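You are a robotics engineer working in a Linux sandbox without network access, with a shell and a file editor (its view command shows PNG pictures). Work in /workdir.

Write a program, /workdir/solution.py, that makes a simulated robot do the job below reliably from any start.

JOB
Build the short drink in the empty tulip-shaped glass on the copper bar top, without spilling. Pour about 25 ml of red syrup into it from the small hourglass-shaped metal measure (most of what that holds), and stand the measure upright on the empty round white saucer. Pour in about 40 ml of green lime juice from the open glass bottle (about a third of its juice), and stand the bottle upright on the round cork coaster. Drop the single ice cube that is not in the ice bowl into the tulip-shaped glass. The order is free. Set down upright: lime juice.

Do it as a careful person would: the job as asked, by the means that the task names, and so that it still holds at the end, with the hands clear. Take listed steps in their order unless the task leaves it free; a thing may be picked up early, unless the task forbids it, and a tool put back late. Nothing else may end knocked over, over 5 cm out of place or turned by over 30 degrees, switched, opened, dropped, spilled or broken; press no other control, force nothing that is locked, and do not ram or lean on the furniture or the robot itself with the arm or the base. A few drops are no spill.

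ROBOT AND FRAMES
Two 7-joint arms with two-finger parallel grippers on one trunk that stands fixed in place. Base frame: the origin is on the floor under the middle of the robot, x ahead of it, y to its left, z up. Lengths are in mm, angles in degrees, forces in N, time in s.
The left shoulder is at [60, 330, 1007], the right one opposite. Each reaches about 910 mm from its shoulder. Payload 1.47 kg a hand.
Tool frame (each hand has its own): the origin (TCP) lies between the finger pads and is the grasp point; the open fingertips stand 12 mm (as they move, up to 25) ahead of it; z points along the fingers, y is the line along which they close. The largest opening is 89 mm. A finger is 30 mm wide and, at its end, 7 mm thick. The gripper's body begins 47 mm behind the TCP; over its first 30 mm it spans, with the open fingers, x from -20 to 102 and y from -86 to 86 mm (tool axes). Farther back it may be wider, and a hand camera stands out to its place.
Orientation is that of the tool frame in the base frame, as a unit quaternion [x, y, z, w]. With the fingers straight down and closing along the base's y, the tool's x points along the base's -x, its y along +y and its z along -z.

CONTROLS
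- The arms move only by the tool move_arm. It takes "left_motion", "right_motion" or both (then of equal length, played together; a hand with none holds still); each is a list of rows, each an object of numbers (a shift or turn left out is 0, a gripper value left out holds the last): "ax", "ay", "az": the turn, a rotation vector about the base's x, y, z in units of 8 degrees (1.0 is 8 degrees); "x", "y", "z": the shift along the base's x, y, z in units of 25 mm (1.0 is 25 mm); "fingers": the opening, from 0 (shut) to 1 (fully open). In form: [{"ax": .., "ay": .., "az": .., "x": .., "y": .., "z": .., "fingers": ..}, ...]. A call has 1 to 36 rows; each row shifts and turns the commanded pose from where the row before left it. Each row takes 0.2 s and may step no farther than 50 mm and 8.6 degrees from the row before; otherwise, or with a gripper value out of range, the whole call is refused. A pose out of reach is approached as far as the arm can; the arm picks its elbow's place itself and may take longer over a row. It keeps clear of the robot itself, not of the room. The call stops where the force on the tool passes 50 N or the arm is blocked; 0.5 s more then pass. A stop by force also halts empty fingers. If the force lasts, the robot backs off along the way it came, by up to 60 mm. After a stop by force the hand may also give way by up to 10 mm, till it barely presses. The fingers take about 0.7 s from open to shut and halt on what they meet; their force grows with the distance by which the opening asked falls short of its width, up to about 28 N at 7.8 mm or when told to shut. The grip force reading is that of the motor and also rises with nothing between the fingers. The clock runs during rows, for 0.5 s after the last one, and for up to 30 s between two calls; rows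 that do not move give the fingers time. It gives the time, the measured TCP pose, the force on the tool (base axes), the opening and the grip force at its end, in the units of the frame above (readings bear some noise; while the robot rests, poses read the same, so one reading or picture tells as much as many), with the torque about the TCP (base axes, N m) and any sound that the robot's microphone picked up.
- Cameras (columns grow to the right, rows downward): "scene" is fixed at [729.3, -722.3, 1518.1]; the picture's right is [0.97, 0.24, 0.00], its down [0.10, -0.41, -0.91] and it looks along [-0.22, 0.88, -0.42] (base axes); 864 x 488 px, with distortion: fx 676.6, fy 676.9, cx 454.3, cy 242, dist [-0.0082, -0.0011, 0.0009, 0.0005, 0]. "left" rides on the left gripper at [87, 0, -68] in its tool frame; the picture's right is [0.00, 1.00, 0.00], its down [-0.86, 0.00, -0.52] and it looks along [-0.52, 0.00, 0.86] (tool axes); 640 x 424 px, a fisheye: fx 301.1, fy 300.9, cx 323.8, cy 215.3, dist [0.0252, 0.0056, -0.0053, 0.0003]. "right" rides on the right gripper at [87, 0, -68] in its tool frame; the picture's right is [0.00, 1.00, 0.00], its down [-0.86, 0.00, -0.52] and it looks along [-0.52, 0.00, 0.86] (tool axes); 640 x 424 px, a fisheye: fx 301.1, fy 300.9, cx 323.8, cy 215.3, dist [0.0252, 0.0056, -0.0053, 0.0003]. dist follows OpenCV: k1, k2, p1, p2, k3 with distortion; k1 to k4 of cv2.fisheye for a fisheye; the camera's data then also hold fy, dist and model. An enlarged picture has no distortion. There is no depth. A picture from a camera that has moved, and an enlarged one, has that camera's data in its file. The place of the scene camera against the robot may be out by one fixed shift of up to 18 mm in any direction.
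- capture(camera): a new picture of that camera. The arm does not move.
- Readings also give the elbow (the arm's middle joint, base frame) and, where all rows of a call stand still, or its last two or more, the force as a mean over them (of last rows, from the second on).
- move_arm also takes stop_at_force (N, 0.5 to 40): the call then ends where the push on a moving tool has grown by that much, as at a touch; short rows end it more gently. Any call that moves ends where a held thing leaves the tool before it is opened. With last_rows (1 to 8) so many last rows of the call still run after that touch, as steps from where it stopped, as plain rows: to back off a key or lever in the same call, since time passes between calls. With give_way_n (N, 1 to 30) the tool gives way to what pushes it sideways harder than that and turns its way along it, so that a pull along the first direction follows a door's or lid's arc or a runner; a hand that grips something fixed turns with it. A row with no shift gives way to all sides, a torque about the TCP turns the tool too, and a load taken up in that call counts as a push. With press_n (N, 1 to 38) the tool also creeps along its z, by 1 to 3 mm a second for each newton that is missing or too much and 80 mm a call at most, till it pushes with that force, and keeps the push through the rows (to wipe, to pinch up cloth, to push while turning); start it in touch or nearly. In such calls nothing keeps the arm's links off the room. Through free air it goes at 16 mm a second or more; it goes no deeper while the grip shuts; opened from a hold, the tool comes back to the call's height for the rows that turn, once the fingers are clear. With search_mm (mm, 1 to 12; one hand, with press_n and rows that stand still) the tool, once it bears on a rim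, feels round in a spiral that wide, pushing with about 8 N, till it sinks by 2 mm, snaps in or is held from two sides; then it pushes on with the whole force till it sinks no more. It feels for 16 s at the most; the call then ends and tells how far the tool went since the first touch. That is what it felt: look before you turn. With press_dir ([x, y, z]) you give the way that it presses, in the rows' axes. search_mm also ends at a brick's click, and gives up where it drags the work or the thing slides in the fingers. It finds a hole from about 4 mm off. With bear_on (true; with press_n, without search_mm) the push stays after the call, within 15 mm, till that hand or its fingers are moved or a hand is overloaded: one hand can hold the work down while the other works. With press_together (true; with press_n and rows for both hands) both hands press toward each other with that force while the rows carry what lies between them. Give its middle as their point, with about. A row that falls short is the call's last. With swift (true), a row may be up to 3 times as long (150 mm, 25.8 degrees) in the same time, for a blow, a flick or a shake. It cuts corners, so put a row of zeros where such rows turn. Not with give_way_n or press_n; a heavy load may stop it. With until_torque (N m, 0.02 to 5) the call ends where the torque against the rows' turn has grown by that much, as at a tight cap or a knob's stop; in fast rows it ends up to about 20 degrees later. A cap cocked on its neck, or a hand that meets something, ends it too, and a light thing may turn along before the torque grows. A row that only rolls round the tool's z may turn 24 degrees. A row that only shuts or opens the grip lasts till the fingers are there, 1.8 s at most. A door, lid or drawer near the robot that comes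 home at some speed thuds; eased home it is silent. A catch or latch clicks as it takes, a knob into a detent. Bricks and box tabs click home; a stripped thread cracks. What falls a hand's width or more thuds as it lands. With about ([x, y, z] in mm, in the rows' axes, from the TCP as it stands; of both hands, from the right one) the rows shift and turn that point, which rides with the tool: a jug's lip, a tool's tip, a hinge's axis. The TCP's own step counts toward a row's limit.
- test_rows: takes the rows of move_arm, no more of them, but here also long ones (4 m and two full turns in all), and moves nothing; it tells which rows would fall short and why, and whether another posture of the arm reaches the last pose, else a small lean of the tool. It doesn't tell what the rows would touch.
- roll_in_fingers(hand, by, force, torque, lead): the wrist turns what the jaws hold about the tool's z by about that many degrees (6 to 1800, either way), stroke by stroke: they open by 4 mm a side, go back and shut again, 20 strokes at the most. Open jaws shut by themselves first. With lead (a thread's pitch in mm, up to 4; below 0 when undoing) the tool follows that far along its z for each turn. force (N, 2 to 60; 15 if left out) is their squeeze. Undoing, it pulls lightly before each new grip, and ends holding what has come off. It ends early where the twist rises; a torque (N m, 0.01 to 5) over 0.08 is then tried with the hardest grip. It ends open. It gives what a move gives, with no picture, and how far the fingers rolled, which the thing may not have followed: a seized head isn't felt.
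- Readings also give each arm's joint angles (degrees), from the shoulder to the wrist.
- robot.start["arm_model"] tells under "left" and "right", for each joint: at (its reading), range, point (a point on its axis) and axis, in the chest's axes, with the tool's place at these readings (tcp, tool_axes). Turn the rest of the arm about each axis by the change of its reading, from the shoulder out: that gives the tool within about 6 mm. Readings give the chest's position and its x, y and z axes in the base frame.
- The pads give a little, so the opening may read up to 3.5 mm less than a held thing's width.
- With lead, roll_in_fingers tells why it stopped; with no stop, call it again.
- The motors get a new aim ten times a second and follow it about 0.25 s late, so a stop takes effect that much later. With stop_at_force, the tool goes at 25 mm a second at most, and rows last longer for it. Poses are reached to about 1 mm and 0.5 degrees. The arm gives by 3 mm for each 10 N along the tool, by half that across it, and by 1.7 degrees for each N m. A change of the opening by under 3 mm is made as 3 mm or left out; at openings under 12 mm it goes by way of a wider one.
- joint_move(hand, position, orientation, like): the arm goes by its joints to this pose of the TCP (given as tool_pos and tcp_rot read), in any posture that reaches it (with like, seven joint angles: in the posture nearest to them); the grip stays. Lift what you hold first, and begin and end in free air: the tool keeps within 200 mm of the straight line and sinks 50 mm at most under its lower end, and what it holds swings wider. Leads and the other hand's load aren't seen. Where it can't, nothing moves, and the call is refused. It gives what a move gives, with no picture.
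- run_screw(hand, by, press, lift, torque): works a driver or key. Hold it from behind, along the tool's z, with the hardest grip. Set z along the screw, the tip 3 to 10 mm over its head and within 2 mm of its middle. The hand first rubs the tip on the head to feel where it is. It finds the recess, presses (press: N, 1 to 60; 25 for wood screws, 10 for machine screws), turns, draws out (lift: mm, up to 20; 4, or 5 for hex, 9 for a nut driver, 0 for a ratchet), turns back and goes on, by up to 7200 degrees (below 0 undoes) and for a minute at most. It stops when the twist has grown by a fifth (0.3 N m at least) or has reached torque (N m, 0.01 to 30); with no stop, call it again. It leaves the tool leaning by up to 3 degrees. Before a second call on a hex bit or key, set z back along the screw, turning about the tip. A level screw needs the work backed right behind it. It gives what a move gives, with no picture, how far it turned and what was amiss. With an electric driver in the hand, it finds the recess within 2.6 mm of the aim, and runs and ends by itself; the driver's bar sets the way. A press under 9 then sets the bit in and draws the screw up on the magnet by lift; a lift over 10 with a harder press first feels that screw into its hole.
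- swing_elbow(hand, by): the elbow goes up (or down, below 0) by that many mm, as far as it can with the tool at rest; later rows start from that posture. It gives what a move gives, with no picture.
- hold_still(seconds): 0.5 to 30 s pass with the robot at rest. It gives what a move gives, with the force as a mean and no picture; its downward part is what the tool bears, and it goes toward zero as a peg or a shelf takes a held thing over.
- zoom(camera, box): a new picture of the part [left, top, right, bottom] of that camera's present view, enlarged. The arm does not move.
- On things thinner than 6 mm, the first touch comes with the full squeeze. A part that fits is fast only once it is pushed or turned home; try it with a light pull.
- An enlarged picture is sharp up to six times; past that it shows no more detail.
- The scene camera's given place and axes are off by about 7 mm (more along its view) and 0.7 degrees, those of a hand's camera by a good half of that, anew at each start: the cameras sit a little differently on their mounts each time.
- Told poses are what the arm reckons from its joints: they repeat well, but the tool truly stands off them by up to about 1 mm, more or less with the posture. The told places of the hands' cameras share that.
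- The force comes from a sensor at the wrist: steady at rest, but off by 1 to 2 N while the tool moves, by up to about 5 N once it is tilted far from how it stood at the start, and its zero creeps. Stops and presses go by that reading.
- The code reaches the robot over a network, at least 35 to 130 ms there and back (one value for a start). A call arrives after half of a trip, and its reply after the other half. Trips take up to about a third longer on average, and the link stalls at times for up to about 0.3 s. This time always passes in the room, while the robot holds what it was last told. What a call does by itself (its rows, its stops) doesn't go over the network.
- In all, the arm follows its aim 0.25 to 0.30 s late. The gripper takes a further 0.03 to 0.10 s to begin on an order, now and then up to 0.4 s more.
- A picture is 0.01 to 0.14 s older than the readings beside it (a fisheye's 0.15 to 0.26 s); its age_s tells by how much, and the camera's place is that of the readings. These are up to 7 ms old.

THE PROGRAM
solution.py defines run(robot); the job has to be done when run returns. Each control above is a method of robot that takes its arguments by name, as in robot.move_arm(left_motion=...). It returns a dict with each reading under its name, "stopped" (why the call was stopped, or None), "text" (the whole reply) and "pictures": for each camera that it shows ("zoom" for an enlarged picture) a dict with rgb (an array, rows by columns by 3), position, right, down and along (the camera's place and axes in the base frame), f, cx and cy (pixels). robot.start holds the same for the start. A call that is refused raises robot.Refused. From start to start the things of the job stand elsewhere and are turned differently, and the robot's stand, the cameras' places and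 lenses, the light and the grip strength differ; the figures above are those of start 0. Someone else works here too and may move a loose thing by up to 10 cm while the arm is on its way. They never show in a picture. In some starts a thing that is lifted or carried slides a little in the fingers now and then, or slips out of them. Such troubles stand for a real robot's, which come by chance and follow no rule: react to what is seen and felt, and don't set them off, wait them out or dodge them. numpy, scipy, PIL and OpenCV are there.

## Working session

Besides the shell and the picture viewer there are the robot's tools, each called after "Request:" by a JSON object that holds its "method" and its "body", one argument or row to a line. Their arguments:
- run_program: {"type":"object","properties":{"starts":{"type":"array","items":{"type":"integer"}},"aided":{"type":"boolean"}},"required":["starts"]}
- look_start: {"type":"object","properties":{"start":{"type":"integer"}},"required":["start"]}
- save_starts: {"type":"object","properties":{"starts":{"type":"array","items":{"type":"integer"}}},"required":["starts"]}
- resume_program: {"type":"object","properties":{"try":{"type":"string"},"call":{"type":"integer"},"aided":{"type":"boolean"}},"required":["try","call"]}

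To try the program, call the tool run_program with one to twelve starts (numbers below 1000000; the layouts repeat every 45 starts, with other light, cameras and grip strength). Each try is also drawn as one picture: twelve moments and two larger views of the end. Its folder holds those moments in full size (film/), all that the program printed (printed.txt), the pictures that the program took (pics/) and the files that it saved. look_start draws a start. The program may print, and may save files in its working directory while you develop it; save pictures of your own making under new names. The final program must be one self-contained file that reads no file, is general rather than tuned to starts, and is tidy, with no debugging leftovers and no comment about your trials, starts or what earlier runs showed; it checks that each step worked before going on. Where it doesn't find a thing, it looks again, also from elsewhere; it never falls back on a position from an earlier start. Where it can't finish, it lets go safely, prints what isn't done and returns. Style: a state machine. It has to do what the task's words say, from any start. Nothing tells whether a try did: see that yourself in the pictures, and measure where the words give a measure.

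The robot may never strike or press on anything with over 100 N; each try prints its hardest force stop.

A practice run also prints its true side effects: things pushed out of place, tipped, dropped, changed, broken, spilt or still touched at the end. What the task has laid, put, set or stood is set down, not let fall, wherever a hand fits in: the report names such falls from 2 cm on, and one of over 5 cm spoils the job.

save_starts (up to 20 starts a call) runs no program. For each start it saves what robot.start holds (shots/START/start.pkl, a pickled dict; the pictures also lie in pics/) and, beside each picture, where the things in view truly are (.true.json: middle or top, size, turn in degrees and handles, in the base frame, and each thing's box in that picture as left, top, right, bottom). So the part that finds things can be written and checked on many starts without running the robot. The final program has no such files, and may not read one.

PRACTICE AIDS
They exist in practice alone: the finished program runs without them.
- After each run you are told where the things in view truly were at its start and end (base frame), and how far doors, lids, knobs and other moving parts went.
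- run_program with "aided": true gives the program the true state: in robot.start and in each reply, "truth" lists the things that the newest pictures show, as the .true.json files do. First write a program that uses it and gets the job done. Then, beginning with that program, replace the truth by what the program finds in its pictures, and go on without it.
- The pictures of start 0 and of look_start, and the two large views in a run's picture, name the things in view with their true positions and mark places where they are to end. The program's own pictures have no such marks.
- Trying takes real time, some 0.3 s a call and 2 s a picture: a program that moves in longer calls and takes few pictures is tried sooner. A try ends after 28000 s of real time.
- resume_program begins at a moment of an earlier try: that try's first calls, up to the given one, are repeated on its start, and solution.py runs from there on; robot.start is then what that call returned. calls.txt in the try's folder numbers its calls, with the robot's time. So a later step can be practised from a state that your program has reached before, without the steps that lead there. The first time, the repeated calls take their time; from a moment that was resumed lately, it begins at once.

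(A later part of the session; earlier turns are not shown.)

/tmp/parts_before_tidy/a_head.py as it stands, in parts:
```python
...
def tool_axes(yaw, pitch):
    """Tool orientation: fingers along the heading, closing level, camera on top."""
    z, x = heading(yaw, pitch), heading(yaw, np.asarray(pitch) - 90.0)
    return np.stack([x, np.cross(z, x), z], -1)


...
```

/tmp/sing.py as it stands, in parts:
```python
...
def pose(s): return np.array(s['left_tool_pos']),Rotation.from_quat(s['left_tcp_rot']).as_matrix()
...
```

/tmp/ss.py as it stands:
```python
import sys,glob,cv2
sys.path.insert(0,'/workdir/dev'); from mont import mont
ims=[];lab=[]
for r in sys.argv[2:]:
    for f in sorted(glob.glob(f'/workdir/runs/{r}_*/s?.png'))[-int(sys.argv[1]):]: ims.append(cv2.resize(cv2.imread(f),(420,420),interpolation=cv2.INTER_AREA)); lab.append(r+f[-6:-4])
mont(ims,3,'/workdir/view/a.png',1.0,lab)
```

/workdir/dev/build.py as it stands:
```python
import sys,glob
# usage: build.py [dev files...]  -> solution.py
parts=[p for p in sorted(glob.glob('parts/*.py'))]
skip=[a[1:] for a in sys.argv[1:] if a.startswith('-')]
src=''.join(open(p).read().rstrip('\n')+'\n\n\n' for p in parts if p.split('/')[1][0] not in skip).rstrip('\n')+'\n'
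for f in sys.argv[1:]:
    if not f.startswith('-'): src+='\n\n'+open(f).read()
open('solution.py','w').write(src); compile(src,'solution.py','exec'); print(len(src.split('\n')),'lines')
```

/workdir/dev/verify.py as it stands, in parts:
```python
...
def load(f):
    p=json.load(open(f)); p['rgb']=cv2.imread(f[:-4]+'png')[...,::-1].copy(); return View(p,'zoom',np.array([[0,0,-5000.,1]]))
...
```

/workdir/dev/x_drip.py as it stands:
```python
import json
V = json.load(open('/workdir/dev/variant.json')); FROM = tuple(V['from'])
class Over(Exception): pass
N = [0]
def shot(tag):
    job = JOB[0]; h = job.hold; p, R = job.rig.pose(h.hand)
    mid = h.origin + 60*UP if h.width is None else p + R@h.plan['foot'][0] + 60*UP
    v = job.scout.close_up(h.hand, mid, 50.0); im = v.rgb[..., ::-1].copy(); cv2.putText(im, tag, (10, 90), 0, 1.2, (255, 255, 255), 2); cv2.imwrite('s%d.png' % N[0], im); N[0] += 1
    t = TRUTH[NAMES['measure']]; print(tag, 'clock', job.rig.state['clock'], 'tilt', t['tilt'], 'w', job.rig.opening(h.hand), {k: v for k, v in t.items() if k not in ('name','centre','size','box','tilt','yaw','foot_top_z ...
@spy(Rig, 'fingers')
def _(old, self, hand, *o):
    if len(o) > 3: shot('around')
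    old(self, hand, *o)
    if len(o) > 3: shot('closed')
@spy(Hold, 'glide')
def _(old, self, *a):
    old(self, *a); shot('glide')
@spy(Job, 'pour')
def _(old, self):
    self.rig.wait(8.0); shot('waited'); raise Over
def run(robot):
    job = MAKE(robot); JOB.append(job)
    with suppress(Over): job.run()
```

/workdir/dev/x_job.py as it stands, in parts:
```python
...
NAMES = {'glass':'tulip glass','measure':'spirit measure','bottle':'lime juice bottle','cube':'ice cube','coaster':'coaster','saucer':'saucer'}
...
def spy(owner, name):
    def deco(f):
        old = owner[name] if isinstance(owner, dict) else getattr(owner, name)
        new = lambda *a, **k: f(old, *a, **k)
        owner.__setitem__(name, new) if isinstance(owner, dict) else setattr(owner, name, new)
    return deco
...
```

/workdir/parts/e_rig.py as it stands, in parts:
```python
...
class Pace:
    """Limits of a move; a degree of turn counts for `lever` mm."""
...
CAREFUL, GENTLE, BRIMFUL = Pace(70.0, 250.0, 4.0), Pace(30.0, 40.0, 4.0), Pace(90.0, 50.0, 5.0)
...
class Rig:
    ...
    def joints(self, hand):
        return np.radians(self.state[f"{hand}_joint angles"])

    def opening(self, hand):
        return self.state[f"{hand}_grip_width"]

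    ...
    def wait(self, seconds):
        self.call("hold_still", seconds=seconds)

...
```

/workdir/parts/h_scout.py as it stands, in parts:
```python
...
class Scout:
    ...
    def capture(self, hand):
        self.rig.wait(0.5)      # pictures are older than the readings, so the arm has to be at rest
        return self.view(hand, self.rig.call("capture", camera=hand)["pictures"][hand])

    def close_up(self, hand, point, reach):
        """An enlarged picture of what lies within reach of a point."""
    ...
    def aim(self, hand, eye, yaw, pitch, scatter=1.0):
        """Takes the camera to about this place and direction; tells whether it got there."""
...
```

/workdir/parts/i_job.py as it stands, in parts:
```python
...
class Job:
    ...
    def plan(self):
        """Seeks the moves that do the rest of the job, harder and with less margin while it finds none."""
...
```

View /workdir/view/a.png

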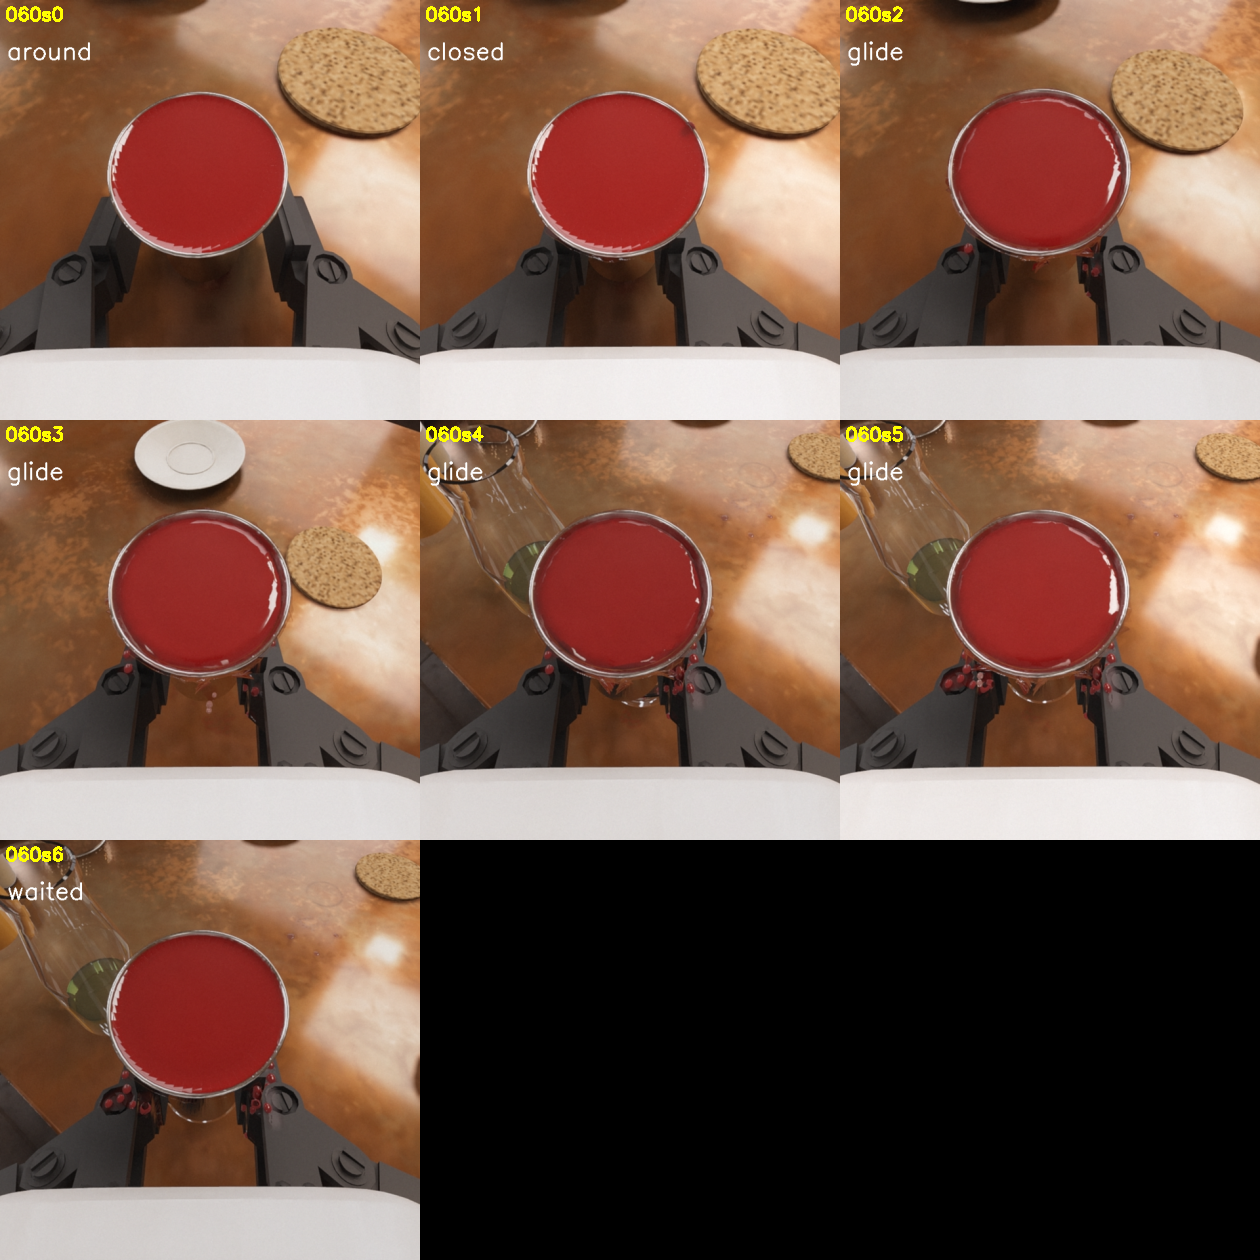

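```bash
cd /workdir; cat >> dev/x_drip.py <<'EOF'
if 'pace' in V: BRIMFUL = Pace(*V['pace'])
@spy(Job, 'pour')
def _(old, self):
    self.rig.wait(3.0); shot('waited'); h = self.hold
    eye = np.array([560., -150., 1370.]); self.scout.aim(h.watcher, eye, 90., 66.); self.rig.wait(1.0)
    for p, r in ((h.origin, 70.), ((h.origin + self.room.things['glass']) / 2, 90.)):
        v = self.scout.close_up(h.watcher, p, r); cv2.imwrite('s%d.png' % N[0], v.rgb[..., ::-1]); N[0] += 1
    raise Over
EOF
sed -i 's/    old(self, \*a); shot(.glide.)/    old(self, *a)/; s/^    if len(o) > 3: shot(.*$/    pass/' dev/x_drip.py
echo '{"from":["052_start108",96],"pace":[90,50,5]}' > dev/variant.json; python3 dev/build.py dev/x_job.py dev/x_from.py dev/x_drip.py
```

```text
2131 lines
```

Request:
{"method": "resume_program", "body": {
  "try": "052_start108",
  "call": 96,
  "aided": true
}}

```text
start 108: the program ran to its end; ended at 150 s after 26 calls; force stops 0; side effects: jigger is still touched; picture: runs/061_start108/film.png
truly, at the start (base frame, mm): spirit measure middle [691.0, 17.0, 984.0], turned -40.0 degrees; tulip glass middle [455.0, 48.0, 995.0], turned -134.0 degrees; saucer middle [886.0, 225.0, 950.0], turned 49.0 degrees; lime juice bottle middle [462.0, 170.0, 1025.0], turned -50.0 degrees; coaster middle [840.0, -3.0, 943.0], turned -178.0 degrees; ice cube middle [401.0, -138.0, 952.0], turned -30.0 degrees; mint sprig middle [438.0, 340.0, 1106.0], turned 64.0 degrees; long mocktail middle [438.0, 340.0, 1018.0], turned 90.0 degrees; bottle cap middle [406.0, 466.0, 1106.0], turned 100.0 degrees; nozzle cap middle [489.0, 436.0, 1113.0], turned 90.0 degrees; nozzle cap middle [525.0, -338.0, 1113.0], turned 90.0 degrees; juice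 cup middle [472.0, -232.0, 975.0], turned 90.0 degrees; glass bottle middle [406.0, 466.0, 1025.0], turned 100.0 degrees; tea syrup bottle middle [489.0, 436.0, 1021.0], turned 90.0 degrees; hibiscus syrup bottle middle [525.0, -338.0, 1021.0], turned 90.0 degrees; cocktail strainer middle [418.0, -321.0, 947.0], turned 90.0 degrees
truly, at the end (base frame, mm): spirit measure middle [434.0, 45.0, 1103.0], turned -71.0 degrees; tulip glass middle [455.0, 48.0, 995.0], turned -134.0 degrees; saucer middle [886.0, 225.0, 950.0], turned 49.0 degrees; lime juice bottle middle [462.0, 170.0, 1025.0], turned -50.0 degrees; coaster middle [840.0, -3.0, 943.0], turned -178.0 degrees; ice cube middle [401.0, -138.0, 952.0], turned -30.0 degrees; tin lid middle [666.0, -206.0, 1085.0], turned 118.0 degrees; nozzle cap middle [525.0, -338.0, 1113.0], turned 90.0 degrees; tea tin middle [666.0, -206.0, 1015.0], turned 118.0 degrees; mint sprig middle [438.0, 340.0, 1106.0], turned 64.0 degrees; juice cup middle [472.0, -232.0, 975.0], turned 90.0 degrees; long mocktail middle [438.0, 340.0, 1018.0], turned 90.0 degrees; hibiscus syrup bottle middle [525.0, -338.0, 1021.0], turned 90.0 degrees; nozzle cap middle [489.0, 436.0, 1113.0], turned 90.0 degrees; cocktail strainer middle [418.0, -321.0, 947.0], turned 90.0 degrees; cardamom jar middle [665.0, -425.0, 1000.0], turned 90.0 degrees
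waited clock 143.2 tilt 0 w 27.5 {}
```

```bash
cd /workdir; echo '{"from":["052_start108",96],"pace":[30,10,5]}' > dev/variant.json
```

```text
(no output)
```

Request:
{"method": "resume_program", "body": {
  "try": "052_start108",
  "call": 96,
  "aided": true
}}

```text
start 108: the program ran to its end; ended at 163 s after 26 calls; force stops 0; side effects: jigger is still touched; picture: runs/062_start108/film.png
truly, at the start (base frame, mm): spirit measure middle [691.0, 17.0, 984.0], turned -40.0 degrees; tulip glass middle [455.0, 48.0, 995.0], turned -134.0 degrees; saucer middle [886.0, 225.0, 950.0], turned 49.0 degrees; lime juice bottle middle [462.0, 170.0, 1025.0], turned -50.0 degrees; coaster middle [840.0, -3.0, 943.0], turned -178.0 degrees; ice cube middle [401.0, -138.0, 952.0], turned -30.0 degrees; mint sprig middle [438.0, 340.0, 1106.0], turned 64.0 degrees; long mocktail middle [438.0, 340.0, 1018.0], turned 90.0 degrees; bottle cap middle [406.0, 466.0, 1106.0], turned 100.0 degrees; nozzle cap middle [489.0, 436.0, 1113.0], turned 90.0 degrees; nozzle cap middle [525.0, -338.0, 1113.0], turned 90.0 degrees; juice cup middle [472.0, -232.0, 975.0], turned 90.0 degrees; glass bottle middle [406.0, 466.0, 1025.0], turned 100.0 degrees; tea syrup bottle middle [489.0, 436.0, 1021.0], turned 90.0 degrees; hibiscus syrup bottle middle [525.0, -338.0, 1021.0], turned 90.0 degrees; cocktail strainer middle [418.0, -321.0, 947.0], turned 90.0 degrees
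truly, at the end (base frame, mm): spirit measure middle [438.0, 36.0, 1103.0], turned -43.0 degrees; tulip glass middle [455.0, 48.0, 995.0], turned -134.0 degrees; saucer middle [886.0, 225.0, 950.0], turned 49.0 degrees; lime juice bottle middle [462.0, 170.0, 1025.0], turned -50.0 degrees; coaster middle [840.0, -3.0, 943.0], turned -178.0 degrees; ice cube middle [401.0, -138.0, 952.0], turned -30.0 degrees; tin lid middle [666.0, -206.0, 1085.0], turned 118.0 degrees; nozzle cap middle [525.0, -338.0, 1113.0], turned 90.0 degrees; tea tin middle [666.0, -206.0, 1015.0], turned 118.0 degrees; juice cup middle [472.0, -232.0, 975.0], turned 90.0 degrees; mint sprig middle [438.0, 340.0, 1106.0], turned 64.0 degrees; hibiscus syrup bottle middle [525.0, -338.0, 1021.0], turned 90.0 degrees; long mocktail middle [438.0, 340.0, 1018.0], turned 90.0 degrees; cocktail strainer middle [418.0, -321.0, 947.0], turned 90.0 degrees; cardamom jar middle [665.0, -425.0, 1000.0], turned 90.0 degrees; shaker tin middle [515.0, -470.0, 1027.0], turned 90.0 degrees
waited clock 157.1 tilt 0 w 27.9 {}
```

```bash
cd /workdir; echo '{"from":["052_start108",96],"pace":[150,170,5]}' > dev/variant.json
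```

```text
(no output)
```

Request:
{"method": "resume_program", "body": {
  "try": "052_start108",
  "call": 96,
  "aided": true
}}

```text
start 108: the program ran to its end; ended at 145 s after 26 calls; force stops 0; side effects: spilled 3 ml or g; jigger is still touched; something was spilt; picture: runs/063_start108/film.png
truly, at the start (base frame, mm): spirit measure middle [691.0, 17.0, 984.0], turned -40.0 degrees; tulip glass middle [455.0, 48.0, 995.0], turned -134.0 degrees; saucer middle [886.0, 225.0, 950.0], turned 49.0 degrees; lime juice bottle middle [462.0, 170.0, 1025.0], turned -50.0 degrees; coaster middle [840.0, -3.0, 943.0], turned -178.0 degrees; ice cube middle [401.0, -138.0, 952.0], turned -30.0 degrees; mint sprig middle [438.0, 340.0, 1106.0], turned 64.0 degrees; long mocktail middle [438.0, 340.0, 1018.0], turned 90.0 degrees; bottle cap middle [406.0, 466.0, 1106.0], turned 100.0 degrees; nozzle cap middle [489.0, 436.0, 1113.0], turned 90.0 degrees; nozzle cap middle [525.0, -338.0, 1113.0], turned 90.0 degrees; juice cup middle [472.0, -232.0, 975.0], turned 90.0 degrees; glass bottle middle [406.0, 466.0, 1025.0], turned 100.0 degrees; tea syrup bottle middle [489.0, 436.0, 1021.0], turned 90.0 degrees; hibiscus syrup bottle middle [525.0, -338.0, 1021.0], turned 90.0 degrees; cocktail strainer middle [418.0, -321.0, 947.0], turned 90.0 degrees
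truly, at the end (base frame, mm): spirit measure middle [435.0, 33.0, 1095.0], turned -40.0 degrees; tulip glass middle [455.0, 48.0, 995.0], turned -134.0 degrees; saucer middle [886.0, 225.0, 950.0], turned 49.0 degrees; lime juice bottle middle [462.0, 170.0, 1025.0], turned -50.0 degrees; coaster middle [840.0, -3.0, 943.0], turned -178.0 degrees; ice cube middle [401.0, -138.0, 952.0], turned -30.0 degrees; tin lid middle [666.0, -206.0, 1085.0], turned 118.0 degrees; nozzle cap middle [525.0, -338.0, 1113.0], turned 90.0 degrees; tea tin middle [666.0, -206.0, 1015.0], turned 118.0 degrees; juice cup middle [472.0, -232.0, 975.0], turned 90.0 degrees; mint sprig middle [438.0, 340.0, 1106.0], turned 64.0 degrees; hibiscus syrup bottle middle [525.0, -338.0, 1021.0], turned 90.0 degrees; long mocktail middle [438.0, 340.0, 1018.0], turned 90.0 degrees; cocktail strainer middle [418.0, -321.0, 947.0], turned 90.0 degrees; cardamom jar middle [665.0, -425.0, 1000.0], turned 90.0 degrees; shaker tin middle [515.0, -470.0, 1027.0], turned 90.0 degrees
waited clock 138.3 tilt 7 w 28.6 {}
```

```bash
cd /workdir; python3 /tmp/ss.py 3 061 062 063
```

```text
(no output)
```

View /workdir/view/a.png

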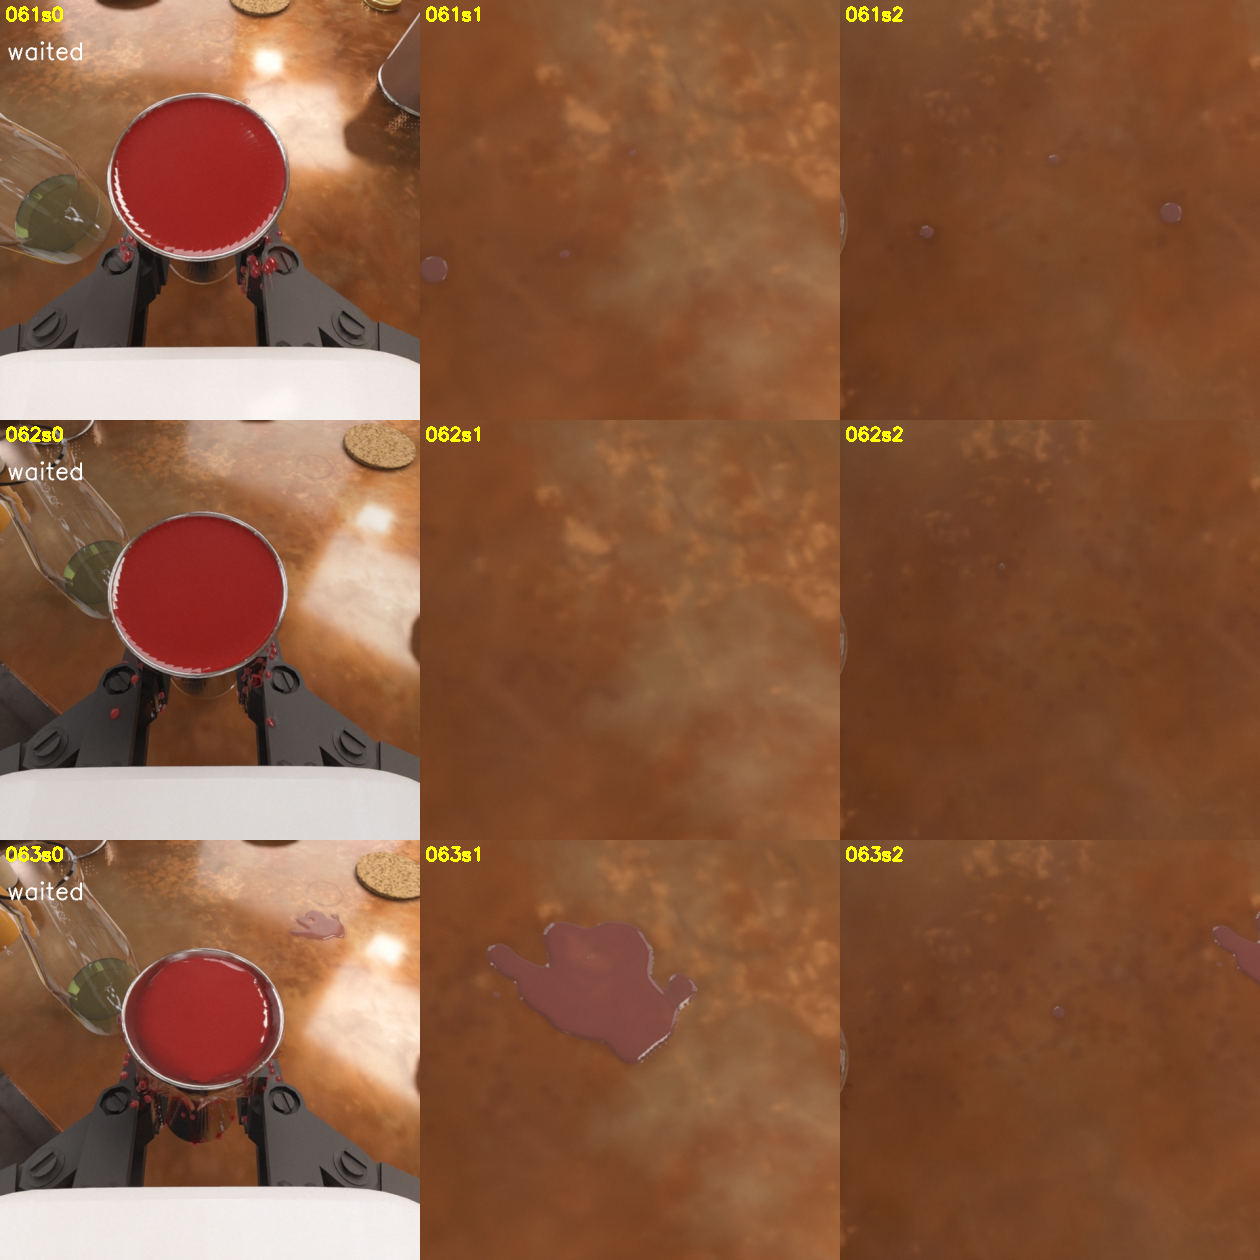

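```bash
cd /workdir; cat >> dev/x_drip.py <<'EOF'
def hand_log(tag):
    job = JOB[0]; h = job.hold; job.scout.capture(h.hand); t = TRUTH[NAMES['measure']]; p, R = job.rig.pose(h.hand); up = tool_axes(0.0, h.plan['pitch'][0])[2]
    print(tag, job.rig.state['clock'], 'tilt', t['tilt'], 'off', ((t['centre']-p)@R-h.plan['foot'][0]-up*44).round(1), 'w', job.rig.opening(h.hand), 'F', job.rig.state[h.hand+'_gripper_force'], 'at', p.round())
if V.get('log'):
    @spy(Hold, 'glide')
    def _(old, self, *a):
        if len(self.trail) == 1 and not N[0]: print('pitch', self.plan['pitch'], 'foot', self.plan['foot']); hand_log('before')
        old(self, *a); hand_log('glide')
EOF
echo '{"from":["052_start108",96],"pace":[150,170,5],"log":1}' > dev/variant.json; python3 dev/build.py dev/x_job.py dev/x_from.py dev/x_drip.py; cat runs/063*/log.txt | cut -c1-200; python3 - <<'EOF'
import pickle,numpy as np
np.set_printoptions(precision=1,suppress=True,linewidth=200)
for r in ('061','063'):
    for n,c,k,s in pickle.load(open(f'/workdir/runs/{r}_start108/joints.pkl','rb')):
        if c=='move_arm': print(r,n,len(k['left_motion']),s['left'][1],s['left'][3:],np.degrees(s['left'][0]))
EOF
```

```text
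2139 lines
   2 #96 t102.9 TAKE
  14 #107 t119.5    confirm measure match 0.54 off [ 0.9 -1. ] err [ 0.3 -1.4]
  21 #110 t126.0 BRING measure left width 27.9Traceback (most recent call last):
  File "<stdin>", line 4, in <module>
FileNotFoundError: [Errno 2] No such file or directory: '/workdir/runs/061_start108/joints.pkl'
```

Request:
{"method": "resume_program", "body": {
  "try": "052_start108",
  "call": 96,
  "aided": true
}}

```text
start 108: the program ran to its end; ended at 150 s after 38 calls; force stops 0; side effects: jigger is still touched; picture: runs/064_start108/film.png
truly, at the start (base frame, mm): spirit measure middle [691.0, 17.0, 984.0], turned -40.0 degrees; tulip glass middle [455.0, 48.0, 995.0], turned -134.0 degrees; saucer middle [886.0, 225.0, 950.0], turned 49.0 degrees; lime juice bottle middle [462.0, 170.0, 1025.0], turned -50.0 degrees; coaster middle [840.0, -3.0, 943.0], turned -178.0 degrees; ice cube middle [401.0, -138.0, 952.0], turned -30.0 degrees; mint sprig middle [438.0, 340.0, 1106.0], turned 64.0 degrees; long mocktail middle [438.0, 340.0, 1018.0], turned 90.0 degrees; bottle cap middle [406.0, 466.0, 1106.0], turned 100.0 degrees; nozzle cap middle [489.0, 436.0, 1113.0], turned 90.0 degrees; nozzle cap middle [525.0, -338.0, 1113.0], turned 90.0 degrees; juice cup middle [472.0, -232.0, 975.0], turned 90.0 degrees; glass bottle middle [406.0, 466.0, 1025.0], turned 100.0 degrees; tea syrup bottle middle [489.0, 436.0, 1021.0], turned 90.0 degrees; hibiscus syrup bottle middle [525.0, -338.0, 1021.0], turned 90.0 degrees; cocktail strainer middle [418.0, -321.0, 947.0], turned 90.0 degrees
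truly, at the end (base frame, mm): spirit measure middle [439.0, 33.0, 1103.0], turned -35.0 degrees; tulip glass middle [455.0, 48.0, 995.0], turned -134.0 degrees; saucer middle [886.0, 225.0, 950.0], turned 49.0 degrees; lime juice bottle middle [462.0, 170.0, 1025.0], turned -50.0 degrees; coaster middle [840.0, -3.0, 943.0], turned -178.0 degrees; ice cube middle [401.0, -138.0, 952.0], turned -30.0 degrees; tin lid middle [666.0, -206.0, 1085.0], turned 118.0 degrees; nozzle cap middle [525.0, -338.0, 1113.0], turned 90.0 degrees; tea tin middle [666.0, -206.0, 1015.0], turned 118.0 degrees; juice cup middle [472.0, -232.0, 975.0], turned 90.0 degrees; mint sprig middle [438.0, 340.0, 1106.0], turned 64.0 degrees; hibiscus syrup bottle middle [525.0, -338.0, 1021.0], turned 90.0 degrees; long mocktail middle [438.0, 340.0, 1018.0], turned 90.0 degrees; cocktail strainer middle [418.0, -321.0, 947.0], turned 90.0 degrees; cardamom jar middle [665.0, -425.0, 1000.0], turned 90.0 degrees; shaker tin middle [515.0, -470.0, 1027.0], turned 90.0 degrees
pitch [25.7] foot [[-31.7   0.   20.5]]
before 124.4 tilt 0 off [0.6 0.1 0.2] w 27.9 F 27.4 at [687.  14. 977.]
glide 127.0 tilt 0 off [ 0.4  0.3 -0.4] w 27.9 F 27.2 at [ 687.   14. 1003.]
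pitch [25.7] foot [[-31.7   0.   20.5]]
before 129.3 tilt 0 off [ 0.4  0.4 -0.3] w 27.9 F 27.1 at [ 687.   14. 1003.]
glide 133.0 tilt 0 off [0.6 0.4 0.1] w 27.9 F 27.2 at [ 656.   35. 1096.]
glide 137.5 tilt 0 off [0.3 0.  0.5] w 27.9 F 26.7 at [ 437.   28. 1096.]
glide 139.6 tilt 0 off [-0.1 -0.5  0. ] w 27.9 F 26.9 at [ 436.   30. 1096.]
waited clock 143.2 tilt 0 w 27.9 {}
```

```bash
cd /workdir; ls; ls parts dev; wc -l parts/*.py; cat parts/e_rig.py
```

```text
dev
parts
pics
runs
shots
solution.py
start0
view
dev:
base.py
build.py
cam.py
carve.py
carve2.py
crop.py
draw.py
env.py
hull.py
ikfit.py
kin.py
last.sh
lay.py
lay2.py
links.pkl
mont.py
nullfit.py
nullfit2.py
offjob.py
offplan.py
offreal.py
p.py
shots.py
solution_clean_v1.py
static.py
variant.json
verify.py
x_common.py
x_drip.py
x_e1.py
x_e2.py
x_e3.py
x_exp.py
x_from.py
x_hand.py
x_inj.py
x_inj2.py
x_job.py
x_null.py
x_pour.py
x_resume1.py
x_shoot.py
x_stop.py
x_syr.py

parts:
a_head.py
b_things.py
c_arm.py
d_plan.py
e_rig.py
f_view.py
g_survey.py
h_scout.py
i_job.py
    90 parts/a_head.py
   163 parts/b_things.py
   226 parts/c_arm.py
   373 parts/d_plan.py
   199 parts/e_rig.py
   254 parts/f_view.py
   156 parts/g_survey.py
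   100 parts/h_scout.py
   379 parts/i_job.py
  1940 total
# ---------------------------------------------------------------- moving the robot

PLUMB = np.radians(8.0)     # joint moves do not stop where the upper arm is more upright than this
CAMERA_AT = np.array([87.0, 0.0, -68.0])
CAMERA_DIP = 31.0       # the hand camera looks this much below the fingers
CAMERA_AXES = np.array([[0.0, 1.0, 0.0], [-0.857, 0.0, -0.515], [-0.515, 0.0, 0.857]])    # right, down, along


@dataclass(frozen=True)
class Pace:
    """Limits of a move; a degree of turn counts for `lever` mm."""
    speed: float
    acceleration: float
    lever: float


BRISK, STEADY = Pace(200.0, 600.0, 6.0), Pace(130.0, 150.0, 5.0)
CAREFUL, GENTLE, BRIMFUL = Pace(70.0, 250.0, 4.0), Pace(30.0, 40.0, 4.0), Pace(90.0, 50.0, 5.0)


def joint_route(arm, room, start, goal, opening, barred):
    """Postures that lead from start to goal by free, straight joint moves, wide of the barred ones."""
    ends = room.spare(arm, np.array([start, goal]), opening)
    least = min(ends.min() - 1.0, 0.0)

    def price(a, b, steps=24):
        a, b = np.broadcast_arrays(a, b)
        postures = a[:, None] + np.linspace(0, 1, steps)[:, None] * (b - a)[:, None]
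        spare = room.spare(arm, postures, opening)
        for q in barred:
            wide = 0.8 * min(np.linalg.norm(q - start), np.linalg.norm(q - goal), 0.7)
            spare[np.linalg.norm(postures - q, axis=-1) < wide] = -np.inf
        length = np.linalg.norm((b - a) * [1.5, 1.5, 1.0, 1.0, 0.5, 0.6, 0.3], axis=1)
        tightness = np.exp(-np.maximum(spare, -50.0) / 15.0).mean(1)
        return np.where(spare.min(1) > least, length * (1 + 6.0 * tightness) + 0.1, np.inf)

    for spread in (0.3, 0.5, 0.8):
        share = arm.rng.choice([0.0, 0.25, 0.5, 0.75, 1.0], (500, 1))
        vias = start + share * (goal - start) + arm.rng.normal(0, spread, (500, 7)) * arm.rng.uniform(0.2, 1, (500, 1))
        vias = np.clip(vias, arm.low + 0.15, arm.high - 0.15)
        vias = np.r_[[start, goal], vias[(room.spare(arm, vias, opening) > 20.0) & (arm.cramp(vias) < 0.5)][:200]]
        out, home = price(start, vias), price(vias, goal)
        out[0] = home[1] = 0.0
        apart = np.linalg.norm(vias[:, None] - vias, axis=-1)
        first, last = np.unravel_index(np.argsort((out[:, None] + apart + home).ravel())[:300], apart.shape)
        total = out[first] + np.where(first == last, 0.0, price(vias[first], vias[last])) + home[last]
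        for i in np.argsort(total)[:10]:
            route = np.array([start, vias[first[i]], vias[last[i]], goal])
            if np.isfinite(total[i]) and np.isfinite(price(route[:-1], route[1:], 160)).all():
                return route
    return None


class Rig:
    """The robot with its latest readings, and moves that are smooth and checked."""

    ROW_TIME, MOST_ROWS = 0.2, 36
    JOINT_STEP = np.radians([30.0, 30.0, 30.0, 30.0, 40.0, 40.0, 60.0])

    def __init__(self, robot):
        self.robot, self.state, self.rng = robot, dict(robot.start), np.random.default_rng(0)
        chest = np.array(robot.start["chest position"])
        self.arms = {hand: Arm(robot.start["arm_model"][hand], chest, self.rng) for hand in HANDS}

    def call(self, control, **arguments):
        try:
            reply = getattr(self.robot, control)(**arguments)
        except self.robot.Refused as refusal:
            raise Trouble(f"{control} was refused: {refusal}")
        self.state.update(reply)
        return reply

    def pose(self, hand):
        return np.array(self.state[f"{hand}_tool_pos"]), Rotation.from_quat(self.state[f"{hand}_tcp_rot"]).as_matrix()

    def joints(self, hand):
        return np.radians(self.state[f"{hand}_joint angles"])

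    def opening(self, hand):
        return self.state[f"{hand}_grip_width"]

    def outline(self, hand):
        return self.arms[hand].outline(self.joints(hand))

    def balls(self, hand):
        """Balls (x, y, z, radius) that cover the arm and its hand as they are now."""
        centres, radii, _, _ = self.arms[hand].body(self.joints(hand), self.opening(hand))
        place, rot = self.pose(hand)
        centres[len(Arm.LINKS):] = place + hand_balls(self.opening(hand))[0] @ rot.T
        return np.c_[centres, radii + 2.0]

    def wait(self, seconds):
        self.call("hold_still", seconds=seconds)

    def play(self, hand, places, rots, **options):
        """One row to each of these tool poses; tells why the call stopped, if it did."""
        place, rot = self.pose(hand)
        shifts = np.diff(np.r_[[place], places], axis=0) / 25.0
        turns = turn_between(np.r_[[rot], rots[:-1]], rots) / 8.0
        rows = [dict(zip(("x", "y", "z", "ax", "ay", "az"), row)) for row in np.c_[shifts, turns].tolist()]
        return self.call("move_arm", **{f"{hand}_motion": rows}, **options)["stopped"]

    def glide(self, hand, places, rots, pace):
        """Moves through these tool poses, easing in at the start and out at the end."""
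        place, rot = self.pose(hand)
        places, rots = np.r_[[place], places], np.r_[[rot], rots]
        shifts, turns = np.diff(places, axis=0), turn_between(rots[:-1], rots[1:])
        marks = np.r_[0, np.cumsum(np.sqrt((shifts ** 2 + (pace.lever * turns) ** 2).sum(1)) + 1e-6)]
        if marks[-1] < 2.0:
            return
        parts = int(marks[-1] * 1.5 / pace.speed / (self.ROW_TIME * self.MOST_ROWS)) + 1
        length = marks[-1] / parts
        seconds = max(1.5 * length / pace.speed, np.sqrt(6.0 * length / pace.acceleration))
        s = np.linspace(0, 1, int(np.clip(np.ceil(seconds / self.ROW_TIME), 1, self.MOST_ROWS)) + 1)[1:]
        for part in range(parts):
            at = np.interp((part + s * s * (3 - 2 * s)) * length, marks, np.arange(len(marks)))
            leg = np.minimum(at.astype(int), len(shifts) - 1)
            share = (at - leg)[:, None]
            path = places[leg] + share * shifts[leg], turn(share * turns[leg]) @ rots[leg]
            stopped = self.play(hand, *path)
            place, rot = self.pose(hand)
            short, askew = np.linalg.norm(place - path[0][-1]), np.linalg.norm(turn_between(rot, path[1][-1]))
            if stopped or short > 5.0 or askew > 3.0:
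                raise Trouble(f"the {hand} arm did not get through: {stopped or 'out of reach'}")

    def shift(self, hand, by, pace):
        place, rot = self.pose(hand)
        self.glide(hand, [place + by], [rot], pace)

    def lower(self, hand, place, rot):
        """Lowers the tool toward this pose, or a little past it, till what it holds bears on something."""
        for _ in range(12):
            start = self.pose(hand)[0][2] - place[2]
            heights = np.arange(start - 1.5, -8.0, -1.5)[:self.MOST_ROWS, None]
            if not len(heights):
                break
            touched = self.play(hand, place + heights * UP, np.tile(rot, (len(heights), 1, 1)), stop_at_force=3.0)
            end = self.pose(hand)[0][2] - place[2]
            if touched and min(end, start - end) < 3.0:     # an early touch counts once it is felt twice
                return
        raise Trouble("nothing bears the thing that is set down")

    def fingers(self, hand, *openings):
        """Takes the fingers through these openings, one to a row."""
        rows = [{"fingers": float(np.clip(opening / MAX_OPENING, 0, 1))} for opening in openings]
        self.call("move_arm", **{f"{hand}_motion": rows})

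    def travel(self, hand, goal, room):
        """Takes the empty hand to a posture, by short joint moves along a free route."""
        arm, barred = self.arms[hand], []
        if np.abs(goal - self.joints(hand)).max() < 0.01:
            return
        for _ in range(6):
            route = joint_route(arm, room, self.joints(hand), goal, self.opening(hand), barred)
            if route is None:
                break
            stops = []
            for a, b in zip(route, route[1:]):
                steps = int(np.ceil(np.abs((b - a) / self.JOINT_STEP).max()))
                between = np.linspace(a, b, steps + 1)[1:-1]
                stops += [*between[np.abs(between[:, 1]) > PLUMB], b][:steps]
            for q in stops:
                off = self.joint_step(hand, q)
                if off > 45.0 and not (np.isfinite(off) and q is stops[-1]):
                    barred.append((q + self.joints(hand)) / 2 if q is stops[-1] else q)
                    break
            else:
                return
        raise NoWay(f"no free way for the {hand} arm")

    def joint_step(self, hand, q):
        """One joint move; tells how far the arm ends from the posture that was asked for."""
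        arm = self.arms[hand]
        points, _, place, rot = arm.forward(q)
        try:
            stopped = self.call("joint_move", hand=hand, position=place.tolist(), like=np.degrees(q).tolist(),
                                orientation=Rotation.from_matrix(rot).as_quat().tolist())["stopped"]
        except Trouble:
            return np.inf
        if stopped:
            raise Trouble(f"the {hand} arm was stopped: {stopped}")
        reached = self.joints(hand)
        return max(np.linalg.norm(arm.forward(reached)[0] - points, axis=1).max(), 60.0 * np.abs(reached - q).max())


def camera_postures(arm, room, q, eyes, gaze_yaw, gaze_pitch, roll, cost):
    """Free postures, the best first, that put the hand's camera at one of these places and directions."""
    rot = turn(roll[:, None] * heading(gaze_yaw, gaze_pitch)) @ tool_axes(gaze_yaw, gaze_pitch - CAMERA_DIP)
    place = eyes - rot @ CAMERA_AT
    plans, planner = Batch(cost=cost, eye=eyes, opening=np.full(len(cost), MAX_OPENING)), Planner(arm, room)
    plans = Batch.join([planner.postures(plans, place, rot, room, near) for near in (None, q)])
    if len(plans):
        plans = plans.take((arm.cramp(plans["q"]) < 0.5) & (plans["q"][:, 5] > np.radians(20.0)))
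    if len(plans):
        play = np.minimum(plans["q"] - arm.low, arm.high - plans["q"]).min(1)
        spare = room.spare(arm, plans["q"], MAX_OPENING)
        travel = np.linalg.norm(plans["q"] - q, axis=1)
        plans["cost"] += travel + np.exp((0.2 - play) / 0.15) + 3.0 * np.exp(-spare / 20.0)
    return plans.best(5)
```

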